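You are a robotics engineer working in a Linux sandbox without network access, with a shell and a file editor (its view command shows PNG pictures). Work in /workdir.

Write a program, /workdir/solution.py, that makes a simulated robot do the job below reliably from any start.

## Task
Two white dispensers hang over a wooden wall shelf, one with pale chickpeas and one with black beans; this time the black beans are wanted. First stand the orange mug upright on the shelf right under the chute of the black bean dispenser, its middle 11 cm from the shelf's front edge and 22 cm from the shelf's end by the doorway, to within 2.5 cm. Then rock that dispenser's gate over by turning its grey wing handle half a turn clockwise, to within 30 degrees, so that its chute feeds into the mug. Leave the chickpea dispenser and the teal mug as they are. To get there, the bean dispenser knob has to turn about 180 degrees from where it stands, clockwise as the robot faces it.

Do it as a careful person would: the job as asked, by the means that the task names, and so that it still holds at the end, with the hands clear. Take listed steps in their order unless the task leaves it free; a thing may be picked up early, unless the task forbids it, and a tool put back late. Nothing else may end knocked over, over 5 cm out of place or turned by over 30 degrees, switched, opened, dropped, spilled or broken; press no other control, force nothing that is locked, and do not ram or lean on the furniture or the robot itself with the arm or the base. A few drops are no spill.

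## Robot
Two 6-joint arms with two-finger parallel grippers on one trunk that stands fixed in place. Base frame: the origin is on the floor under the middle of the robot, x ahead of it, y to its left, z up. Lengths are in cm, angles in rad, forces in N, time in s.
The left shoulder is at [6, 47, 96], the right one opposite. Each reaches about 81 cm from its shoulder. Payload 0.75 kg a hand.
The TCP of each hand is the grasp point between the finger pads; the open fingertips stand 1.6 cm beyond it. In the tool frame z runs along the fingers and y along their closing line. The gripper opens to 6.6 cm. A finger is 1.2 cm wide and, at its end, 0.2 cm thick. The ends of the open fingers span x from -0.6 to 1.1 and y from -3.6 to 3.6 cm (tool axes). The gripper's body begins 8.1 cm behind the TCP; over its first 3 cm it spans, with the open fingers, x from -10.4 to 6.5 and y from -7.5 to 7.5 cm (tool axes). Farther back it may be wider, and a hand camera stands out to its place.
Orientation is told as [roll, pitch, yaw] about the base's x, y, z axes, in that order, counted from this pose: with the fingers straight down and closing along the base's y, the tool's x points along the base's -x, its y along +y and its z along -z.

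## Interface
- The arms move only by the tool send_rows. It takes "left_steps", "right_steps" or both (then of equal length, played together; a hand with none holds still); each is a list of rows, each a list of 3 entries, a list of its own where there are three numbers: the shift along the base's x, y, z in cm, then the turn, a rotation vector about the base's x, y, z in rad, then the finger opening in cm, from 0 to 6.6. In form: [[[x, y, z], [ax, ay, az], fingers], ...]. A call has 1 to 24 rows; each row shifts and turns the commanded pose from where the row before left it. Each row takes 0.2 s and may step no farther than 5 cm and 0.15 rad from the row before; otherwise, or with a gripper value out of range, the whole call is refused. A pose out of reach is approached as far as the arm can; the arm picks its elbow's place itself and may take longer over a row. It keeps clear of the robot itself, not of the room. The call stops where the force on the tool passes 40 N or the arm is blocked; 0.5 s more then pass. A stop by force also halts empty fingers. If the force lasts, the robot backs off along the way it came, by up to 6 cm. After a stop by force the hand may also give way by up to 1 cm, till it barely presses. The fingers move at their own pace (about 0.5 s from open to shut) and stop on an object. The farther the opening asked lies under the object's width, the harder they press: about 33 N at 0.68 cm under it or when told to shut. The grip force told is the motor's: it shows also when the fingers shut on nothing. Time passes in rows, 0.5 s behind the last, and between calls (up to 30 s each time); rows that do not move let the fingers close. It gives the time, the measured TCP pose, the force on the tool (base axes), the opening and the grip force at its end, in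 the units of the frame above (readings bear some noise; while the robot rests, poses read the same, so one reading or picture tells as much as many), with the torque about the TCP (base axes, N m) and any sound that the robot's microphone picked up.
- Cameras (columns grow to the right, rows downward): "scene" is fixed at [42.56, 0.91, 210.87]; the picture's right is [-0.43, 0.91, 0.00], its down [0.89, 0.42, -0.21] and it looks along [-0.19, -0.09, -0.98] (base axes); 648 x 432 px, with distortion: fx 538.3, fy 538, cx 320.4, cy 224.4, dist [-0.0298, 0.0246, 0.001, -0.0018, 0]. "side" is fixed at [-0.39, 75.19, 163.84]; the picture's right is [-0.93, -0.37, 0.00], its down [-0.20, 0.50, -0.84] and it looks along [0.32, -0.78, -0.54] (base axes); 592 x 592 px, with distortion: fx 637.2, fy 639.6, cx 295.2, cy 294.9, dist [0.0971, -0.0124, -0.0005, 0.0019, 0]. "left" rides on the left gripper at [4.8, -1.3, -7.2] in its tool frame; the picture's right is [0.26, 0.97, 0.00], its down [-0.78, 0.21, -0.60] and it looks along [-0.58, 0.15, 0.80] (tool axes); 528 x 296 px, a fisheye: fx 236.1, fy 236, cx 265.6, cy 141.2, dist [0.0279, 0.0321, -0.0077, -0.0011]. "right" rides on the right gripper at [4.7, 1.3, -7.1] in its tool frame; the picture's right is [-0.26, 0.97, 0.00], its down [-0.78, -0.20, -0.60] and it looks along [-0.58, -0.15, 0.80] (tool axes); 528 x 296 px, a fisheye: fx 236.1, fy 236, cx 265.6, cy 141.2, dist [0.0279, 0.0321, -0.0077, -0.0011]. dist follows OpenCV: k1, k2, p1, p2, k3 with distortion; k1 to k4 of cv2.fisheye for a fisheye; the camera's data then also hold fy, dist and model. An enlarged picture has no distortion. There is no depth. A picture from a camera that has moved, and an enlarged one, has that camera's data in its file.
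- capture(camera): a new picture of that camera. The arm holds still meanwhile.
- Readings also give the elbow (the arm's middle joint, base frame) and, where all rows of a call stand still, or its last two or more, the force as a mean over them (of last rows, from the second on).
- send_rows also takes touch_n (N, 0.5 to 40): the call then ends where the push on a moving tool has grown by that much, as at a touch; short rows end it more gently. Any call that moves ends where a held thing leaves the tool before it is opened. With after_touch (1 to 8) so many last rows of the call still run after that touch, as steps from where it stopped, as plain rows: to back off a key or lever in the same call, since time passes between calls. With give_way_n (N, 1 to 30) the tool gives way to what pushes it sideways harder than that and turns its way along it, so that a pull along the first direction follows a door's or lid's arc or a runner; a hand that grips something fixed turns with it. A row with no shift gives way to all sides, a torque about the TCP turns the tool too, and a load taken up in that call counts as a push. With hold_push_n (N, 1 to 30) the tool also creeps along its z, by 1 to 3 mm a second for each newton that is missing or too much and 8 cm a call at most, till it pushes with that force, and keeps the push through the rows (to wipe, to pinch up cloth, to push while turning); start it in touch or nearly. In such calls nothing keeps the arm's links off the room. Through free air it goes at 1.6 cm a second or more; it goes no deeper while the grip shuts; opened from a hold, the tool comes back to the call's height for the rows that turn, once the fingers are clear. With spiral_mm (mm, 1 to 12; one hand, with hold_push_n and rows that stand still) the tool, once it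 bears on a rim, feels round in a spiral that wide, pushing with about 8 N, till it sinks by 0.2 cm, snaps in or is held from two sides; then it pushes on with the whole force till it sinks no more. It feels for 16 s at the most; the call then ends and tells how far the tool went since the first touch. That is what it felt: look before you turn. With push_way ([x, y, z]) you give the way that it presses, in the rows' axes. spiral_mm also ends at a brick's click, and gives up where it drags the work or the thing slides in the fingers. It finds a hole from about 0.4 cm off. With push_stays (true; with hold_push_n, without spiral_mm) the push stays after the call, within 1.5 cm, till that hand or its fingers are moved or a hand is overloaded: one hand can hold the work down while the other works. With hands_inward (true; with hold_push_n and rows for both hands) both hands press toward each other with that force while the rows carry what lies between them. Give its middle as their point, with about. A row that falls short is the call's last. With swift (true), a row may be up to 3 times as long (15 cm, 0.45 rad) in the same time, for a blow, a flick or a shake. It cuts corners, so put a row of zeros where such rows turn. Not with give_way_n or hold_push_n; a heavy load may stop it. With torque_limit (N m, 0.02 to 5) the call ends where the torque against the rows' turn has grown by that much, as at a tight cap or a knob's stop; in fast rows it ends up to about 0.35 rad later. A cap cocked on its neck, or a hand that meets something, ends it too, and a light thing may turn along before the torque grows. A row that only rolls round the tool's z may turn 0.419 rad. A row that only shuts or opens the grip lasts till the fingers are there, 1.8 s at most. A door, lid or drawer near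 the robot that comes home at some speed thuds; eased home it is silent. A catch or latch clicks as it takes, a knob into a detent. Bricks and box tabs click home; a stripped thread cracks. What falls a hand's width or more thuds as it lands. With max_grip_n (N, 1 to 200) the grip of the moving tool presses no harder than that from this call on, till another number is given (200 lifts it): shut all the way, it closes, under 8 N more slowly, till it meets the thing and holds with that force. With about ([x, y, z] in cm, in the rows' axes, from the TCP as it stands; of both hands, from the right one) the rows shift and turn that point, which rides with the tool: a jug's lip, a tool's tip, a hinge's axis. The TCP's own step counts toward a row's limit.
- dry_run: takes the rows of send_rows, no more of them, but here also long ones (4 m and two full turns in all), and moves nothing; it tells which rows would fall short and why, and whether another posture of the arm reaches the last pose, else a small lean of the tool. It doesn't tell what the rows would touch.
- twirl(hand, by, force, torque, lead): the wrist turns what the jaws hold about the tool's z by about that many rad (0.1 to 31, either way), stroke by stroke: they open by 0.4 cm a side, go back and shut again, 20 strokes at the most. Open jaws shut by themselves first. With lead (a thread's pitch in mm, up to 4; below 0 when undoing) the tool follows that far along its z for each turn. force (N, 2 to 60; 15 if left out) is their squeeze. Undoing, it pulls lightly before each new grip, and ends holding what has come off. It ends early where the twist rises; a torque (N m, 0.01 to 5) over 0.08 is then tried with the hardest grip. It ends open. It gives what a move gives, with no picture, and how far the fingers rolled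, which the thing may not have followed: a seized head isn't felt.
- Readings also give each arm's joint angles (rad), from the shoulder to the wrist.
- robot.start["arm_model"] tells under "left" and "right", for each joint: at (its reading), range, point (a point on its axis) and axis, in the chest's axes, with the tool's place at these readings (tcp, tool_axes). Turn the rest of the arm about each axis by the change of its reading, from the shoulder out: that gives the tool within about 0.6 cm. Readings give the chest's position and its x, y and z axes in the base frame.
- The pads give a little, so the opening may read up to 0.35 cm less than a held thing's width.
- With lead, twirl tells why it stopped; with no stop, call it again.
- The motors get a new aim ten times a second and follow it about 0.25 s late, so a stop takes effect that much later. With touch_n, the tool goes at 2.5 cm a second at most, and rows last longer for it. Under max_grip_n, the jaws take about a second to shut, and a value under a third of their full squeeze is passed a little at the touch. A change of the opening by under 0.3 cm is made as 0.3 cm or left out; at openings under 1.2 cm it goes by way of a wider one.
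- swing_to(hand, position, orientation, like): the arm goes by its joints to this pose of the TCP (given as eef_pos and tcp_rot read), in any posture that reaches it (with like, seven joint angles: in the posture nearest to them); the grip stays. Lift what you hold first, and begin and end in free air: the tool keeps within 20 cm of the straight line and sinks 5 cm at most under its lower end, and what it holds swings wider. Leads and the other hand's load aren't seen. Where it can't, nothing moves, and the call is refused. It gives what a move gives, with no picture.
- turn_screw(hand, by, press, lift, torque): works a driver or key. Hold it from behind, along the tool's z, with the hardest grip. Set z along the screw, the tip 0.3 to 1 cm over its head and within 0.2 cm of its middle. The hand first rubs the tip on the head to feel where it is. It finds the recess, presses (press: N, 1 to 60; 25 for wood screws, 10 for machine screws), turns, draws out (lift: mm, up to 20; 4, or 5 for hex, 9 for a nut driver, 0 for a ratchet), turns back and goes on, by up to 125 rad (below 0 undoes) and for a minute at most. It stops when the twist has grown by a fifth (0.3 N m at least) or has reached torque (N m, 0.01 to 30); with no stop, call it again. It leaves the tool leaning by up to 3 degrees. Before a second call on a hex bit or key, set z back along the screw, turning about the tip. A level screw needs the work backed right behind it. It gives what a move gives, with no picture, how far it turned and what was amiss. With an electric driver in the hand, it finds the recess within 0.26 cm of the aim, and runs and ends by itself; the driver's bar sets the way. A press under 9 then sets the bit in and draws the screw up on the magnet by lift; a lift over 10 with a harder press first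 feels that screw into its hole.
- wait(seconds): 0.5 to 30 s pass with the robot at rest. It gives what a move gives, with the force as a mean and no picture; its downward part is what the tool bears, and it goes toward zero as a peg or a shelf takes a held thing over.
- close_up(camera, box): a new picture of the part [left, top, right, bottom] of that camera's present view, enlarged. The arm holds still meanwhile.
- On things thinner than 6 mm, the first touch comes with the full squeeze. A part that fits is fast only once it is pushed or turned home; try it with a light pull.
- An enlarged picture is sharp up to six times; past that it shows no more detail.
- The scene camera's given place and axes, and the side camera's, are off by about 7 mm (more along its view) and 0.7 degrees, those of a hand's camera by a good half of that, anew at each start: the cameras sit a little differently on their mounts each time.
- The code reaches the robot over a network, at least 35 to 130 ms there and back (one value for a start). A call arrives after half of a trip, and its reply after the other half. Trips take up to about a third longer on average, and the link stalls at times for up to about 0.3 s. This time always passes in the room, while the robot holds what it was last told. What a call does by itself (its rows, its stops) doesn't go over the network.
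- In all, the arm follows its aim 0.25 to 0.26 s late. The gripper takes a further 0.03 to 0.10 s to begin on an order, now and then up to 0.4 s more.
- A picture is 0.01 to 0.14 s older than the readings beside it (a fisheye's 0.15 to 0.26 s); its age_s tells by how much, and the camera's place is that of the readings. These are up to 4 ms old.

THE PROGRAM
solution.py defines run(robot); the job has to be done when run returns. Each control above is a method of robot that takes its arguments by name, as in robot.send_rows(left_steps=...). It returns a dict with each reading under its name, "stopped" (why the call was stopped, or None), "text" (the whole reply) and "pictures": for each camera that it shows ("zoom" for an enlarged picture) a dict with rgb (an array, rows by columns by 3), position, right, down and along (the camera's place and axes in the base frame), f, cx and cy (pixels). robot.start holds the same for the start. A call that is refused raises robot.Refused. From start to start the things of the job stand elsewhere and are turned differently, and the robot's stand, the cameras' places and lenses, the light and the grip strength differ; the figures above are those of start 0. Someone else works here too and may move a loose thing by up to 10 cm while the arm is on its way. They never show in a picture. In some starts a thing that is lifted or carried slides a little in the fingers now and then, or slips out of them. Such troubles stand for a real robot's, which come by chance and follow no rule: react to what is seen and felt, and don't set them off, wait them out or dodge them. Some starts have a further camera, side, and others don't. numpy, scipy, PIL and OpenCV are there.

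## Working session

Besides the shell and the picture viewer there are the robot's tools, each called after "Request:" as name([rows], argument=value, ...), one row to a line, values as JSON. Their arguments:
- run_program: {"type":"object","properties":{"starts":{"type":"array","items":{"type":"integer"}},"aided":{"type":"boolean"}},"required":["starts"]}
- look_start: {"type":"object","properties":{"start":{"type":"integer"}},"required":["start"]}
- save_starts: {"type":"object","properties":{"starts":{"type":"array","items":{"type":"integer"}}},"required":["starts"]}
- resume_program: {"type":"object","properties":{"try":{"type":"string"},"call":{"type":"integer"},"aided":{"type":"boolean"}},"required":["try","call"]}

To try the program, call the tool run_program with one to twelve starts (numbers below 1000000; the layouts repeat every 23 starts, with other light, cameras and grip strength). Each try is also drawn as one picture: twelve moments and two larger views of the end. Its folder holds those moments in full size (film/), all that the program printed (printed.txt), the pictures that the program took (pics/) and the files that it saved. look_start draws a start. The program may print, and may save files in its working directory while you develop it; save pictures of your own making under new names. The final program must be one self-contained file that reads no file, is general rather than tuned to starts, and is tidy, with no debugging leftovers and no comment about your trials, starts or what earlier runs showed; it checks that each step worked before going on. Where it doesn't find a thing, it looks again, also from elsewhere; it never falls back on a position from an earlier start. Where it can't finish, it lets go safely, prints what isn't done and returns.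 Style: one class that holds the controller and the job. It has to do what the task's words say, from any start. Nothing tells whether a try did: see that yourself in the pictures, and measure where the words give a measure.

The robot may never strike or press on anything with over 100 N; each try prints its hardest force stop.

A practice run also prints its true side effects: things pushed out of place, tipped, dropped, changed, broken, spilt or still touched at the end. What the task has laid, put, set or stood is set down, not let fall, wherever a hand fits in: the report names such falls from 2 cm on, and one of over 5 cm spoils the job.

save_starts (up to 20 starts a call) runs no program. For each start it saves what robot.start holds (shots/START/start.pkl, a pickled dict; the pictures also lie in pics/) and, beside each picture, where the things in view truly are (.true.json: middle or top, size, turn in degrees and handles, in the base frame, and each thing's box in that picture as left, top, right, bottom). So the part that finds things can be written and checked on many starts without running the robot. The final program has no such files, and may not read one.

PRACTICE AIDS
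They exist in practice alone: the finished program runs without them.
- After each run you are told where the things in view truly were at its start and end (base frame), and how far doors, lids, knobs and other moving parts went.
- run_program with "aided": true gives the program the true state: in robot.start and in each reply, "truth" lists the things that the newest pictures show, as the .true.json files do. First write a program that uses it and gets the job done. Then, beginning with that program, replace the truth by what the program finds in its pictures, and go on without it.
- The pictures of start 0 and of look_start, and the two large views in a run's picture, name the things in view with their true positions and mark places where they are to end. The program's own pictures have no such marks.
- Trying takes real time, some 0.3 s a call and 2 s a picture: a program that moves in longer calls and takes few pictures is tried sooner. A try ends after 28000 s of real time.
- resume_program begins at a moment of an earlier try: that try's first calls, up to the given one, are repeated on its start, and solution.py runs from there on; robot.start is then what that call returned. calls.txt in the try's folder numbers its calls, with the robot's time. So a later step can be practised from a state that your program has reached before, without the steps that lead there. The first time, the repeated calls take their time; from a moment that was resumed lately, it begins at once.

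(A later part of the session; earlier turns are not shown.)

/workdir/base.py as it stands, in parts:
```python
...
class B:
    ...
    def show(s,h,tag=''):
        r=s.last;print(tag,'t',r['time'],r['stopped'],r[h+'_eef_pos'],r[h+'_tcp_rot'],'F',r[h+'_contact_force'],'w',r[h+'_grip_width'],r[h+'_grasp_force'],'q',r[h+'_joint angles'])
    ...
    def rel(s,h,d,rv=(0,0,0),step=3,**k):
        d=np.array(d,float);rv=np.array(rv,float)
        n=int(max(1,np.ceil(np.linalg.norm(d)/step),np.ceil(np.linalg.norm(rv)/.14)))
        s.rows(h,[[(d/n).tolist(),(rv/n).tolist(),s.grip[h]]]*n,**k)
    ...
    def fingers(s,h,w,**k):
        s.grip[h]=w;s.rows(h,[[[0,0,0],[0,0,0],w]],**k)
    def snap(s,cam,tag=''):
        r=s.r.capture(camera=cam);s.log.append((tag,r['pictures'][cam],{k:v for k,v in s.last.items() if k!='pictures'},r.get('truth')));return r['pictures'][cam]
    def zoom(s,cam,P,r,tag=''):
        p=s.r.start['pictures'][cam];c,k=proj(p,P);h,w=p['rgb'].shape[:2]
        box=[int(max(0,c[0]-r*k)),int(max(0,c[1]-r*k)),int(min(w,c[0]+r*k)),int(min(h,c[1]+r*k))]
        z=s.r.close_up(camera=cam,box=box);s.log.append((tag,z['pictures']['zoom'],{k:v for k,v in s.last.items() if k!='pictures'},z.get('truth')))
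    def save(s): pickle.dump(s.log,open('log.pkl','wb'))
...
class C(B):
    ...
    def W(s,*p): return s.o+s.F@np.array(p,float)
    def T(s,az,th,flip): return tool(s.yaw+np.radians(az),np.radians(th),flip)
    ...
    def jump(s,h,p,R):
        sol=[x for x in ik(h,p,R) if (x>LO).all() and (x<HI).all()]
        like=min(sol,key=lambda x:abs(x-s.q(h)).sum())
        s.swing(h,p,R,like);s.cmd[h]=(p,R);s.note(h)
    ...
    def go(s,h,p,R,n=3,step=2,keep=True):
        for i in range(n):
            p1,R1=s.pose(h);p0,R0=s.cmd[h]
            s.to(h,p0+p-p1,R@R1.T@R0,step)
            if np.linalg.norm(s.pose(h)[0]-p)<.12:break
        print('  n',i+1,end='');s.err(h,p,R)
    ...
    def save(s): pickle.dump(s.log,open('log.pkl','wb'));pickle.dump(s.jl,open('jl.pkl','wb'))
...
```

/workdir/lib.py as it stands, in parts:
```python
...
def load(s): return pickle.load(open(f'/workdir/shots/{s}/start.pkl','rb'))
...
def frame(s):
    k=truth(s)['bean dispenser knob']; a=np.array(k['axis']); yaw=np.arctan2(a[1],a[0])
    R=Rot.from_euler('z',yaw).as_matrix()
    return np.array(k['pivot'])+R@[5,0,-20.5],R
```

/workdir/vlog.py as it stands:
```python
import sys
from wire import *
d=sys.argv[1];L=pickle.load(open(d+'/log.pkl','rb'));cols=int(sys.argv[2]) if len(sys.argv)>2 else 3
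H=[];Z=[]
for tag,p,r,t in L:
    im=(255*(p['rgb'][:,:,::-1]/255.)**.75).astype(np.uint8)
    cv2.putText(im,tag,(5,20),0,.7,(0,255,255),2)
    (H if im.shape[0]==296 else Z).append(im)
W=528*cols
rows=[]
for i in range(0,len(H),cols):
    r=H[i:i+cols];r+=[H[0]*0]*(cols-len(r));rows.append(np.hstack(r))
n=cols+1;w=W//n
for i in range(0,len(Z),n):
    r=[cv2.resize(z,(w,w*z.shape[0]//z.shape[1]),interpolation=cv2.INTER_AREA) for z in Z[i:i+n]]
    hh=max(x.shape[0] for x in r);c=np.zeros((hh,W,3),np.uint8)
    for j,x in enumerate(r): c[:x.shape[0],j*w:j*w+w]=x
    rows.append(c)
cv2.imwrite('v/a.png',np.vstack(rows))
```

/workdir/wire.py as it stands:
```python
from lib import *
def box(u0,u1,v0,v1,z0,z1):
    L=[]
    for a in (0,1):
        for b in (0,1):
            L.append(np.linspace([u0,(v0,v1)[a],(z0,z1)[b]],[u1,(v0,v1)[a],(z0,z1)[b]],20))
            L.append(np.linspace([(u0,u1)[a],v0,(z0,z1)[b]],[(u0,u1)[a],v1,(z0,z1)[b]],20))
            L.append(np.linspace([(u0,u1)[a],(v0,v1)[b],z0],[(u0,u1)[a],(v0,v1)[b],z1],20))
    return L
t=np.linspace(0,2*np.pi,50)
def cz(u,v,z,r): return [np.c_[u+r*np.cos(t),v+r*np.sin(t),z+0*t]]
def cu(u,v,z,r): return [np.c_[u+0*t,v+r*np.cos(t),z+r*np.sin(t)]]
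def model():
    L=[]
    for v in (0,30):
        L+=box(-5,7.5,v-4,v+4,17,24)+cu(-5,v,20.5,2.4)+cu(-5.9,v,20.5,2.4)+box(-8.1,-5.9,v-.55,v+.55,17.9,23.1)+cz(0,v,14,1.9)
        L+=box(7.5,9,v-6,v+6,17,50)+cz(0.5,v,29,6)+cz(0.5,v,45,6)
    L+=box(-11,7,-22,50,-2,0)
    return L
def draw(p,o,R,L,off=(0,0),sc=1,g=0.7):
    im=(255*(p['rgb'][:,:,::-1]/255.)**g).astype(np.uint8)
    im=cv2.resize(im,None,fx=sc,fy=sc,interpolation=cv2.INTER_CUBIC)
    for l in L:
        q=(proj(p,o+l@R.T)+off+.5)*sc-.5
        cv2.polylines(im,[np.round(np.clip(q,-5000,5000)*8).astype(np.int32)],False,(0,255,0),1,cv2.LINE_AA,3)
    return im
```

Request:
run_program(starts=[9], aided=true)

```text
start 9: the program crashed; ended at 34 s after 43 calls; force stops 0; side effects: none; picture: runs/009_start9/film.png
truly, at the start (base frame, cm): orange beaker middle [42.3, 12.3, 100.3], turned 90.0 degrees; dispenser shelf top [47.4, 9.0, 96.0], turned 90.0 degrees; bean dispenser knob middle [43.2, -5.0, 116.5], turned to 0.0 degrees (shut 0.0, open 360.0); chickpea dispenser knob middle [43.2, 25.0, 116.5], turned to 0.0 degrees (shut 0.0, open 360.0); teal beaker middle [49.6, 37.1, 100.3], turned -70.0 degrees
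truly, at the end (base frame, cm): orange beaker middle [43.9, 9.8, 100.3], turned 119.0 degrees; dispenser shelf top [47.4, 9.0, 96.0], turned 90.0 degrees; bean dispenser knob middle [43.2, -5.0, 116.5], turned to 0.0 degrees (shut 0.0, open 360.0); chickpea dispenser knob middle [43.2, 25.0, 116.5], turned to 0.0 degrees (shut 0.0, open 360.0); teal beaker middle [49.6, 37.1, 100.3], turned -70.0 degrees; top left odds drawer middle [35.7, 23.5, 65.6], slid to 0.0 (shut 0.0, open 18.8)
truly, parts that move: bean dispenser knob turns from 0 (shut) to 360 (open) degrees: 0 at the start, 0 to 0 on the way, 0 at the end; chickpea dispenser knob turns from 0 (shut) to 360 (open) degrees: 0 at the start, 0 to 0 on the way, 0 at the end; top left odds drawer slides from 0 (shut) to 188 (open) mm: 0 at the start, 0 to 0 on the way, 0 at the end; top right odds drawer slides from 0 (shut) to 188 (open) mm: 0 at the start, 0 to 0 on the way, 0 at the end
MUG  [-7.1 17.3  4.3] 90.0 0 [96.0, 104.5]
   err [ 0.14  0.18 -0.18] [-0.4  0.6  0.6] F [-0.6, -0.9, 6.0]
 t 2.5 None [27.54, 9.18, 119.82] [0.054, 1.389, 2.857] F [-0.6, -0.9, 6.0] w 6.59 0.1 q [1.475, -0.145, 0.0, 1.819, -1.421, 1.124, -1.532]
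  n 3   err [ 0.06  0.06 -0.02] [0.2 0.1 0.1] F [-7.3, 10.3, -7.2]
MUG  [ 1.3 18.4  4.3] 88.0 0 [96.0, 104.5]
  n 3   err [ 0.21 -0.19  0.12] [-0.4 -0.4 -0. ] F [3.7, -4.6, 5.5]
  n 2   err [ 0.02 -0.03 -0.06] [ 0.1 -0.2 -0. ] F [1.9, -1.5, 5.8]
closed t 14.0 None [48.6, 9.68, 104.19] [0.0, 0.789, 2.616] F [2.0, -2.5, 7.9] w 0.38 32.5 q [0.784, 0.253, 0.0, 1.494, -0.307, 0.644, -2.71]
MUG closed [ 1.5 19.2  4.4] 91.0 2 [95.9, 104.8]
  n 3   err [ 0.08 -0.13 -0.27] [0.5 0.4 0.1] F [0.0, -0.3, -6.1]
MUG lift [ 1.7 19.1  6.1] 91.0 2 [97.6, 106.6]
 t 16.9 None [48.68, 9.63, 106.03] [-0.005, 0.775, 2.616] F [0.0, -0.3, -6.1] w 0.37 33.0 q [0.784, 0.255, 0.0, 1.426, -0.279, 0.724, -2.744]
  n 3   err [-0.03 -0.07  0.03] [-0.1  0.3  0.2] F [-3.8, 5.5, 1.8]
MUG carried [-5.6 14.6  5.8] 120.0 2 [97.4, 106.3]
  n 3   err [ 0.   -0.08  0.35] [-0.6 -0.5  0.1] F [8.9, -20.0, 16.1]
MUG down [-5.6 14.7  4.4] 120.0 2 [95.9, 104.8]
  n 1   err [-0.03  0.2  -1.1 ] [ 0.8  0.8 -0. ] F [-9.7, 16.5, -8.6]
MUG released [-5.5 14.8  4.3] 119.0 0 [96.0, 104.5]
  n 1   err [ 3.09 -2.66 -0.22] [ 1.2  2.6 13.8] F [7.7, -13.1, 5.7]
  n 3   err [-3.82 -5.82  2.88] [ 1.4  1.9 13.7] F [9.0, -11.3, 4.9]
Traceback (most recent call last):
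  File "solution.py", line 95, in run
    try: job(b)
         ~~~^^^
  File "solution.py", line 118, in job
    b.go(h,b.W(*g),R,step=1);b.snap(h,'hat');b.mug('hat')
    ~~~~^^^^^^^^^^^^^^^^^^^^
  File "solution.py", line 85, in go
    s.to(h,p0+p-p1,R@R1.T@R0,step)
    ~~~~^^^^^^^^^^^^^^^^^^^^^^^^^^
  File "solution.py", line 81, in to
    p0,R0=s.cmd[h];s.rel(h,p-p0,Rot.from_matrix(R@R0.T).as_rotvec(),step,**k);s.cmd[h]=(p,R);s.note(h)
                                                                                             ~~~~~~^^^
  File "solution.py", line 79, in note
    qc=s.near(h,*s.cmd[h]);s.jl.append((h,qc,s.q(h),s.last[h+'_contact_force']))
  File "solution.py", line 73, in near
    return min(ik(h,p,R),key=lambda x:abs(x-q).sum())
ValueError: min() iterable argument is empty
```

```bash
cd /workdir; python3 -c "
import pickle,numpy as np
np.set_printoptions(suppress=True,linewidth=200)
J=pickle.load(open('runs/009_start9/jl.pkl','rb'))
I=[0,1,3,4,5,6];pq=None;pc=None
for h,qc,q,F in J[:24]:
    if pq is not None: print('dcmd',np.round((qc-pc)[I]*1000).astype(int),'dq',np.round((q-pq)[I]*1000).astype(int),'cmd-q',np.round((qc-q)[I]*1000).astype(int))
    pq=q;pc=qc
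"
cat > ov.py <<'E'
from wire import *
L=pickle.load(open('runs/009_start9/log.pkl','rb'));o,R=frame(9)
ims=[]
for tag,p,r,t in L[:4]:
    m=[x for x in t if x['name']=='orange beaker'][0];c=(np.array(m['centre'])-o)@R
    ims.append(draw(p,o,R,model()+cz(c[0],c[1],c[2]+4.25,4.4)+cz(c[0],c[1],c[2]-4.25,4.4),sc=1.5))
cv2.imwrite('v/a.png',np.vstack([np.hstack(ims[:2]),np.hstack(ims[2:])]))
E
python3 ov.py
```

```text
dcmd [-469  102 -114  958 -317 -921] dq [-459  105 -102  946 -319 -922] cmd-q [ -6  -4 -12   7  -2  -7]
dcmd [ -9   2 -15   2   7   8] dq [ -9   2 -10   6   3   2] cmd-q [ -6  -4 -17   3   1  -1]
dcmd [ 1 -2 -2 -3  2  3] dq [-2  0 -7  0  5  0] cmd-q [ -3  -6 -12   0  -1   2]
dcmd [-222  278 -290  200  -67 -304] dq [-227  272 -286  205  -63 -307] cmd-q [  2   0 -16  -4  -6   5]
dcmd [ 3  5 -6 -8 -6  3] dq [  4  10 -14  -7   0   5] cmd-q [  2  -5  -8  -5 -12   3]
dcmd [ 0 -4  9  0 -7 -1] dq [  0   0   1  -1 -13   0] cmd-q [ 2 -9  1 -4 -6  2]
dcmd [  0   6  92 -31 -85  41] dq [  0   2  86 -28 -79  35] cmd-q [  2  -5   6  -7 -12   8]
dcmd [ 0  6  4  0 -6  3] dq [ 0  7  5 -5 -9  5] cmd-q [ 2 -6  5 -2 -9  6]
dcmd [ -1 -10 -58  26  69 -32] dq [  2   0 -28  21  46 -19] cmd-q [ -1 -16 -25   3  14  -7]
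dcmd [  0 -10 -28   1  17  -6] dq [  0   2 -35   5  26 -11] cmd-q [ -1 -28 -19  -2   4  -2]
dcmd [ -2 -11   7   1 -10  -1] dq [ 0  0 -3  0  3  0] cmd-q [ -3 -39  -8  -1  -8  -3]
dcmd [ 277  217 -331 -472  510  784] dq [ 267  180 -319 -459  491  774] cmd-q [  7  -2 -20 -14  11   7]
dcmd [-3 25 -3 25  1  8] dq [  1  31 -16  10  12   7] cmd-q [ 3 -8 -7  2 -1  8]
dcmd [ -3  -5  11  15 -11   1] dq [-3  0  0 19 -2  0] cmd-q [  3 -12   4  -3 -10   9]
dcmd [  0  -4  76 -24 -58  49] dq [  3   0  64 -22 -61  41] cmd-q [  0 -16  16  -5  -7  17]
dcmd [-3 -1  9  1  5  6] dq [ 0 -3  6 -7 -2 16] cmd-q [ -3 -14  19   4   0   7]
dcmd [-4  1  5  7  4 -9] dq [-1 -4  7  1 -1  0] cmd-q [-7 -9 17 10  5 -2]
dcmd [   3    2 -140   27   98  -98] dq [  -6    5 -107   42   96  -99] cmd-q [  2 -12 -17  -5   7  -2]
dcmd [-298 -814 1031 1151 -650 4580] dq [ -174  -677   899   660  -693 -1060] cmd-q [-122 -149  115  486   50 5638]
dcmd [ -398    89    44 -2629 -1526 -4004] dq [ 0 -2  5 -7 -5  0] cmd-q [ -521   -58   154 -2137 -1471  1635]
dcmd [-281  222 -111   59 -341 -450] dq [ 0  0  2  0 -2  0] cmd-q [ -802   165    41 -2077 -1809  1185]
dcmd [-165  270 -234  -88 -278 -277] dq [-2 -3  5 -3 -5  0] cmd-q [ -964   437  -198 -2162 -2082   908]
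dcmd [ -17  369 -370  -88 -171 -177] dq [  0   0   5  -6 -11   4] cmd-q [ -981   806  -573 -2245 -2242   727]
```

View /workdir/v/a.png

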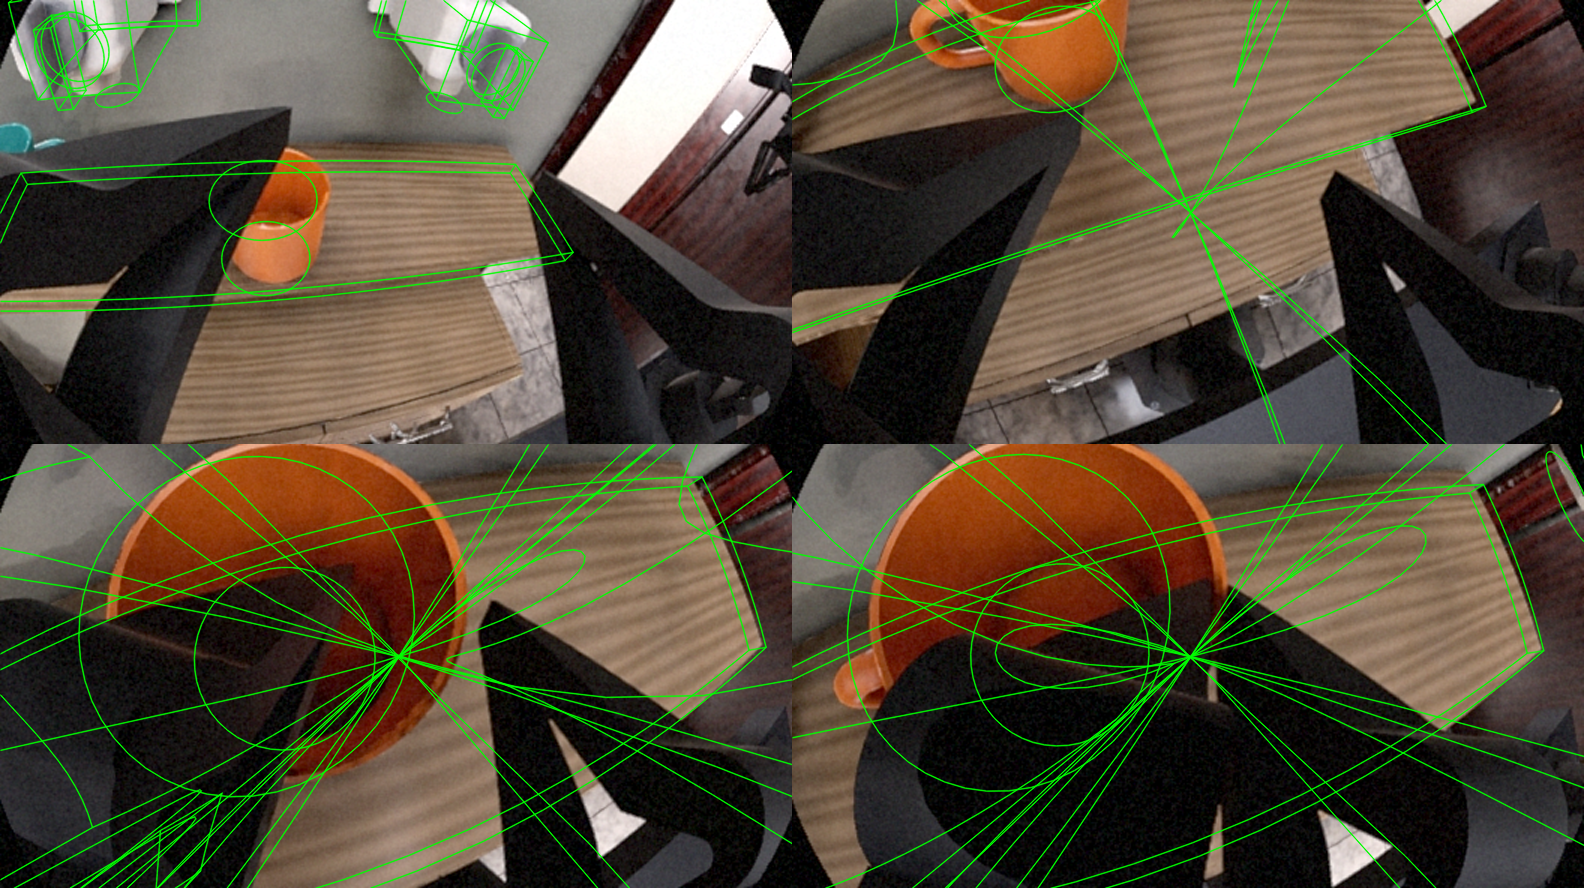

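```bash
cd /workdir; cat > ov.py <<'E'
from wire import *
import wire
def model():
    L=[]
    for v in (0,30):
        L+=box(-5,7,v-4,v+4,17,24)+cz(0,v,14,1.9)
        L+=box(7.5,9,v-6,v+6,17.5,49)+cz(0,v,29,6.3)+cz(0,v,46,6.3)
    L+=box(-11,9,-22,50,-2,0)+box(-26,8,-21,45,-96,-20)[1::3]+box(8,9,-37,-30,-96,100)
    return L
ims=[]
for s,c in [(2,'side'),(12,'side'),(15,'side'),(11,'side'),(3,'scene'),(18,'scene')]:
    o,R=frame(s);im=draw(load(s)['pictures'][c],o,R,model());cv=np.zeros((592,648,3),np.uint8);cv[:im.shape[0],:im.shape[1]]=im;ims.append(cv)
cv2.imwrite('v/a.png',np.vstack([np.hstack(ims[:3]),np.hstack(ims[3:])[:500]]))
E
python3 ov.py
```

```text
(no output)
```

View /workdir/v/a.png

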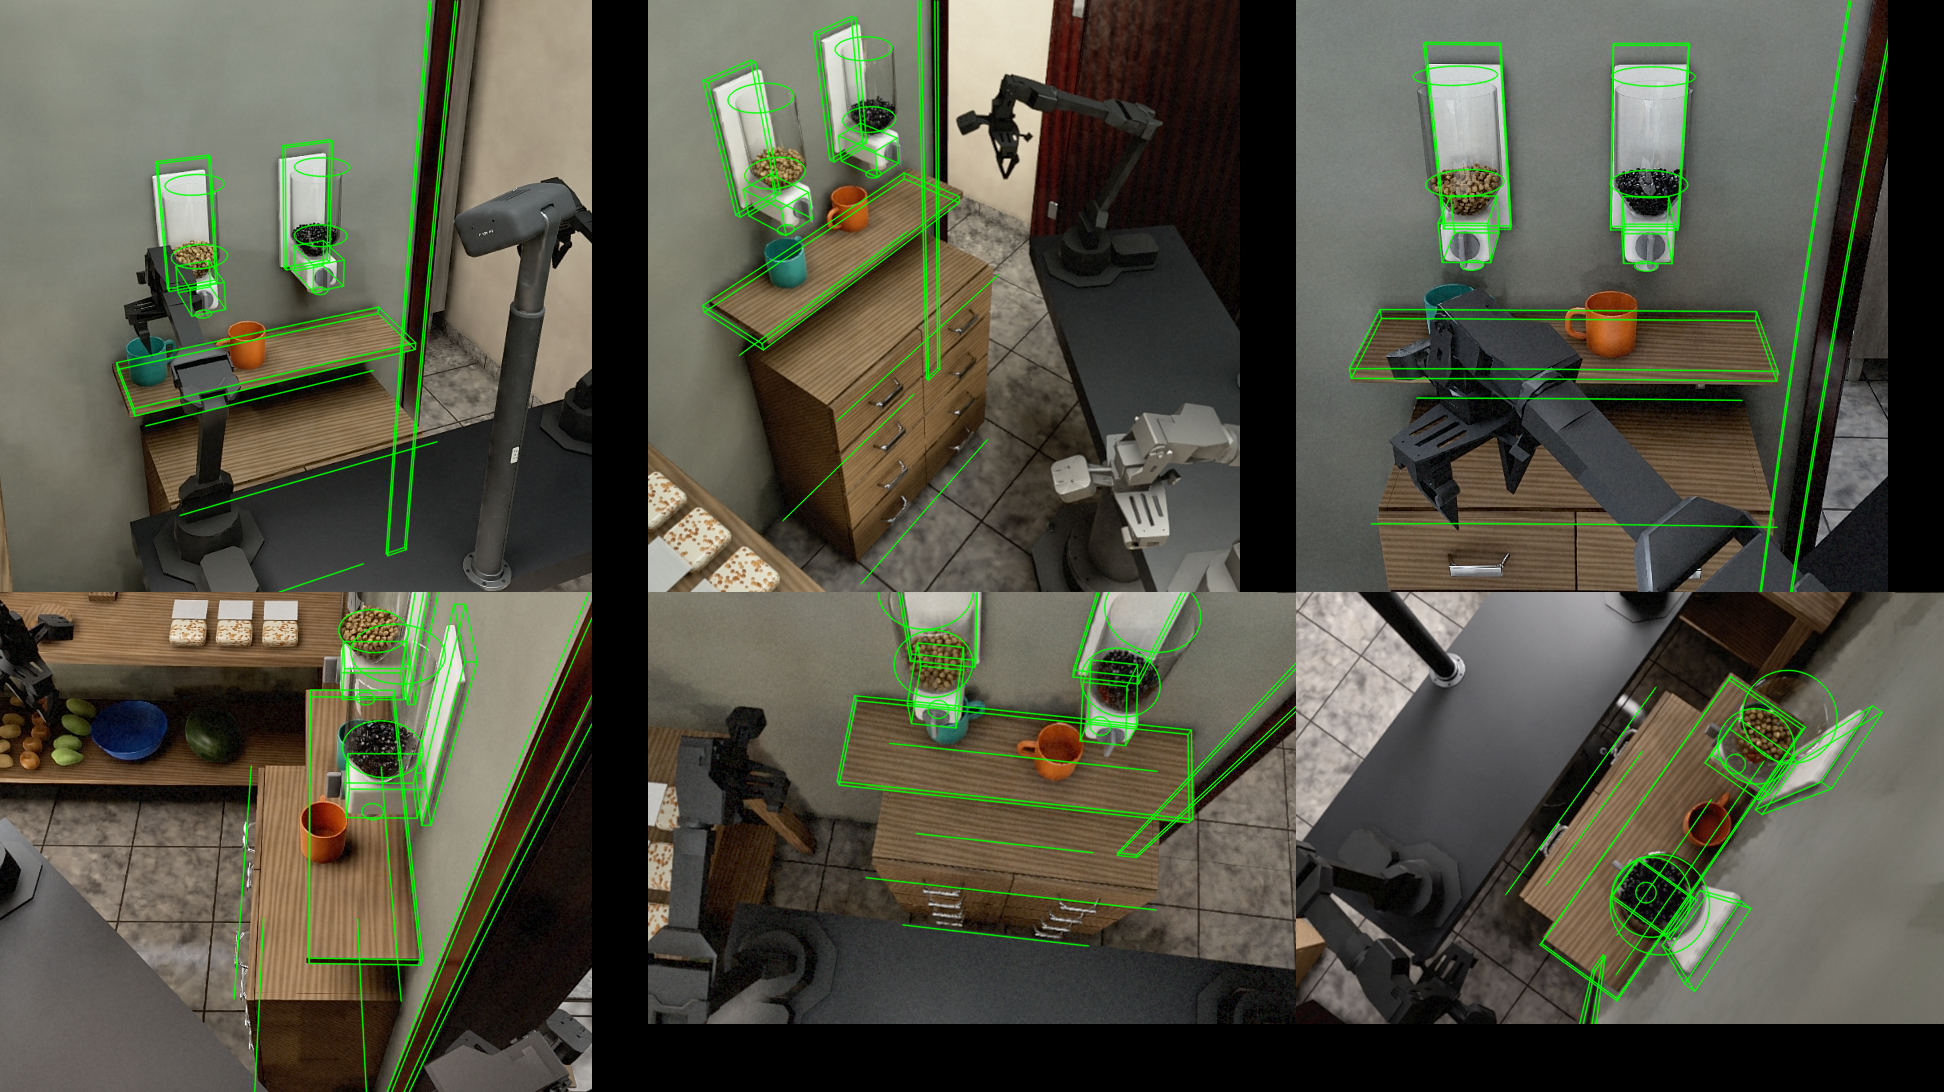

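```bash
cd /workdir; cat > e3.py <<'E'
def run(robot):
    b=C(robot)
    try: job(b)
    finally: b.save()
def knob(b):
    return [t.get('now') for t in b.last.get('truth',[]) if t['name']=='bean dispenser knob']
def job(b):
    h='right';robot=b.r
    b.jump(h,b.W(-18,0,20.5),b.T(0,90,1));b.snap(h,'far');b.show(h)
    b.go(h,b.W(-12,0,20.5),b.T(0,90,1));b.snap(h,'near')
    b.go(h,b.W(-9,0,20.5),b.T(0,90,1));b.snap(h,'nearer')
    b.go(h,b.W(-18,0,20.5),b.T(0,90,1),n=1)
    b.jump(h,b.W(-18,0,20.5),b.T(0,90,0));b.snap(h,'far');b.show(h)
    b.go(h,b.W(-12,0,20.5),b.T(0,90,0));b.snap(h,'near')
    fl=0 if b.q(h)[6]<0 else 1
    b.go(h,b.W(-12,0,20.5),b.T(0,90,0),n=1)
    if fl: b.go(h,b.W(-18,0,20.5),b.T(0,90,0),n=1);b.jump(h,b.W(-18,0,20.5),b.T(0,90,1))
    b.go(h,b.W(-8,0,20.5),b.T(0,90,fl));b.snap(h,'at')
    b.fingers(h,0,max_grip_n=15);b.show(h);b.snap(h,'shut')
    for i in range(6):
        b.rel(h,[0,0,0],b.F[:,0]*np.pi/6);b.show(h);print(b.last[h+'_torque'],[l for l in b.last['text'].split('\n') if 'sound' in l or 'hear' in l])
        if i in (2,5): b.snap(h,'turn');print([t.get('now') for t in b.log[-1][3] if t['name']=='bean dispenser knob'])
    b.fingers(h,6.6)
    b.rel(h,-5*b.F[:,0]);b.snap(h,'end');b.zoom('side',b.W(0,0,10),16)
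E
cat base.py e3.py > solution.py
```

```text
(no output)
```

Request:
run_program(starts=[8], aided=true)

```text
start 8: the program ran to its end; ended at 37 s after 37 calls; force stops 0; side effects: spilled 44 ml or g; something was spilt; picture: runs/010_start8/film.png
truly, at the start (base frame, cm): orange beaker middle [42.0, 3.2, 100.3], turned 90.0 degrees; dispenser shelf top [47.4, -1.0, 96.0], turned 90.0 degrees; bean dispenser knob middle [43.2, -15.0, 116.5], turned to 0.0 degrees (shut 0.0, open 360.0); chickpea dispenser knob middle [43.2, 15.0, 116.5], turned to 0.0 degrees (shut 0.0, open 360.0); teal beaker middle [49.6, 21.4, 100.3], turned -70.0 degrees; open bag of peanuts middle [31.0, 75.6, 85.7], turned 0.0 degrees; open bag of peanuts middle [18.0, 75.6, 85.7], turned 0.0 degrees
truly, at the end (base frame, cm): orange beaker middle [42.0, 3.2, 100.3], turned 90.0 degrees; dispenser shelf top [47.4, -1.0, 96.0], turned 90.0 degrees; bean dispenser knob middle [43.2, -15.0, 116.5], turned to 179.8 degrees (shut 0.0, open 360.0); chickpea dispenser knob middle [43.2, 15.0, 116.5], turned to 0.0 degrees (shut 0.0, open 360.0); teal beaker middle [49.6, 21.4, 100.3], turned -70.0 degrees; open bag of peanuts middle [31.0, 75.6, 85.7], turned 0.0 degrees; open bag of peanuts middle [18.0, 75.6, 85.7], turned 0.0 degrees
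truly, parts that move: bean dispenser knob turns from 0 (shut) to 360 (open) degrees: 0 at the start, 0 to 179.8 on the way, 179.8 at the end; chickpea dispenser knob turns from 0 (shut) to 360 (open) degrees: 0 at the start, 0 to 0 on the way, 0 at the end
0.6] F [-0.8, 0.6, 5.0]
 t 2.6 None [31.54, -15.21, 116.24] [-0.616, 1.557, 2.515] F [-0.8, 0.6, 5.0] w 6.59 0.0 q [1.398, -0.061, 0.0, 1.965, -1.614, 1.414, -1.227]
  n 3   err [0.15 0.08 0.01] [-0.1 -0.2  0.1] F [-0.1, -2.9, 1.0]
  n 2   err [0.03 0.07 0.03] [ 0.4  0.  -0. ] F [-6.8, -11.4, -3.2]
  n 1   err [ 0.43  0.84 -0.42] [-1.  -0.3 -0. ] F [3.6, 13.1, -0.3]
solution.py:105: UserWarning: Gimbal lock detected. Setting third angle to zero since it is not possible to uniquely determine all angles.
  b.jump(h,b.W(-18,0,20.5),b.T(0,90,0));b.snap(h,'far');b.show(h)
   err [ 0.25  0.48 -1.02] [-1.4  0.7 -0.3] F [4.1, 10.7, 1.1]
 t 11.9 None [31.65, -14.52, 115.48] [-1.131, -1.543, 1.126] F [4.1, 10.7, 1.1] w 6.59 0.0 q [1.4, -0.033, 0.0, 1.962, -1.618, 1.41, 1.906]
  n 3   err [ 0.12 -0.07  0.21] [ 0.1 -0.2 -0.1] F [-4.1, -10.0, -2.6]
  n 1   err [0.1  0.03 0.01] [ 0.1  0.  -0.1] F [-0.5, -3.5, 0.3]
  n 1   err [ 0.11  0.53 -0.57] [-0.9  0.2  0.3] F [3.8, 13.5, 1.2]
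solution.py:109: UserWarning: Gimbal lock detected. Setting third angle to zero since it is not possible to uniquely determine all angles.
  if fl: b.go(h,b.W(-18,0,20.5),b.T(0,90,0),n=1);b.jump(h,b.W(-18,0,20.5),b.T(0,90,1))
   err [ 0.    0.38 -0.85] [-0.7  0.6  0.1] F [0.1, 8.6, 1.8]
  n 3   err [ 0.13  0.06 -0.03] [-0.  -0.   0.1] F [-0.3, -6.2, -0.8]
 t 26.2 None [41.8, -15.7, 116.49] [-1.463, 1.568, 1.65] F [-4.5, -8.4, 0.5] w 1.01 14.4 q [1.11, 0.038, 0.0, 1.848, -1.712, 1.162, -1.223]
 t 27.6 None [41.79, -15.69, 116.5] [-1.571, 1.058, 1.543] F [-5.0, -10.1, 0.8] w 1.01 14.7 q [1.11, 0.038, 0.0, 1.848, -1.712, 1.162, -0.714]
[-0.18, -0.03, 0.01] []
 t 29.0 None [41.76, -15.69, 116.52] [-1.568, 0.541, 1.539] F [-2.6, -17.1, 0.8] w 1.01 14.3 q [1.112, 0.038, 0.0, 1.843, -1.705, 1.166, -0.204]
[-0.25, -0.1, 0.42] []
 t 30.3 None [41.79, -15.7, 116.53] [-1.562, 0.021, 1.536] F [-4.3, -15.9, 0.6] w 1.01 14.6 q [1.112, 0.038, 0.0, 1.838, -1.695, 1.166, 0.307]
[-0.21, -0.34, 0.03] []
[89.2]
 t 31.7 None [41.8, -15.69, 116.54] [-1.557, -0.503, 1.527] F [-1.4, -5.0, 0.1] w 1.01 14.3 q [1.112, 0.038, 0.0, 1.834, -1.689, 1.166, 0.826]
[-0.2, -0.46, -0.51] []
 t 33.1 None [41.82, -15.71, 116.56] [-1.541, -1.018, 1.51] F [-3.8, -7.4, -0.6] w 1.01 14.3 q [1.112, 0.037, 0.0, 1.834, -1.686, 1.162, 1.339]
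[-0.23, -0.42, -0.52] []
 t 34.5 None [41.84, -15.72, 116.58] [-0.592, -1.545, 0.56] F [-2.8, -0.3, 2.1] w 1.01 14.8 q [1.11, 0.033, 0.0, 1.833, -1.679, 1.154, 1.869]
[-0.25, -0.39, -0.49] []
[179.7]
```

```bash
cd /workdir; python3 vlog.py runs/010_start8
```

```text
(no output)
```

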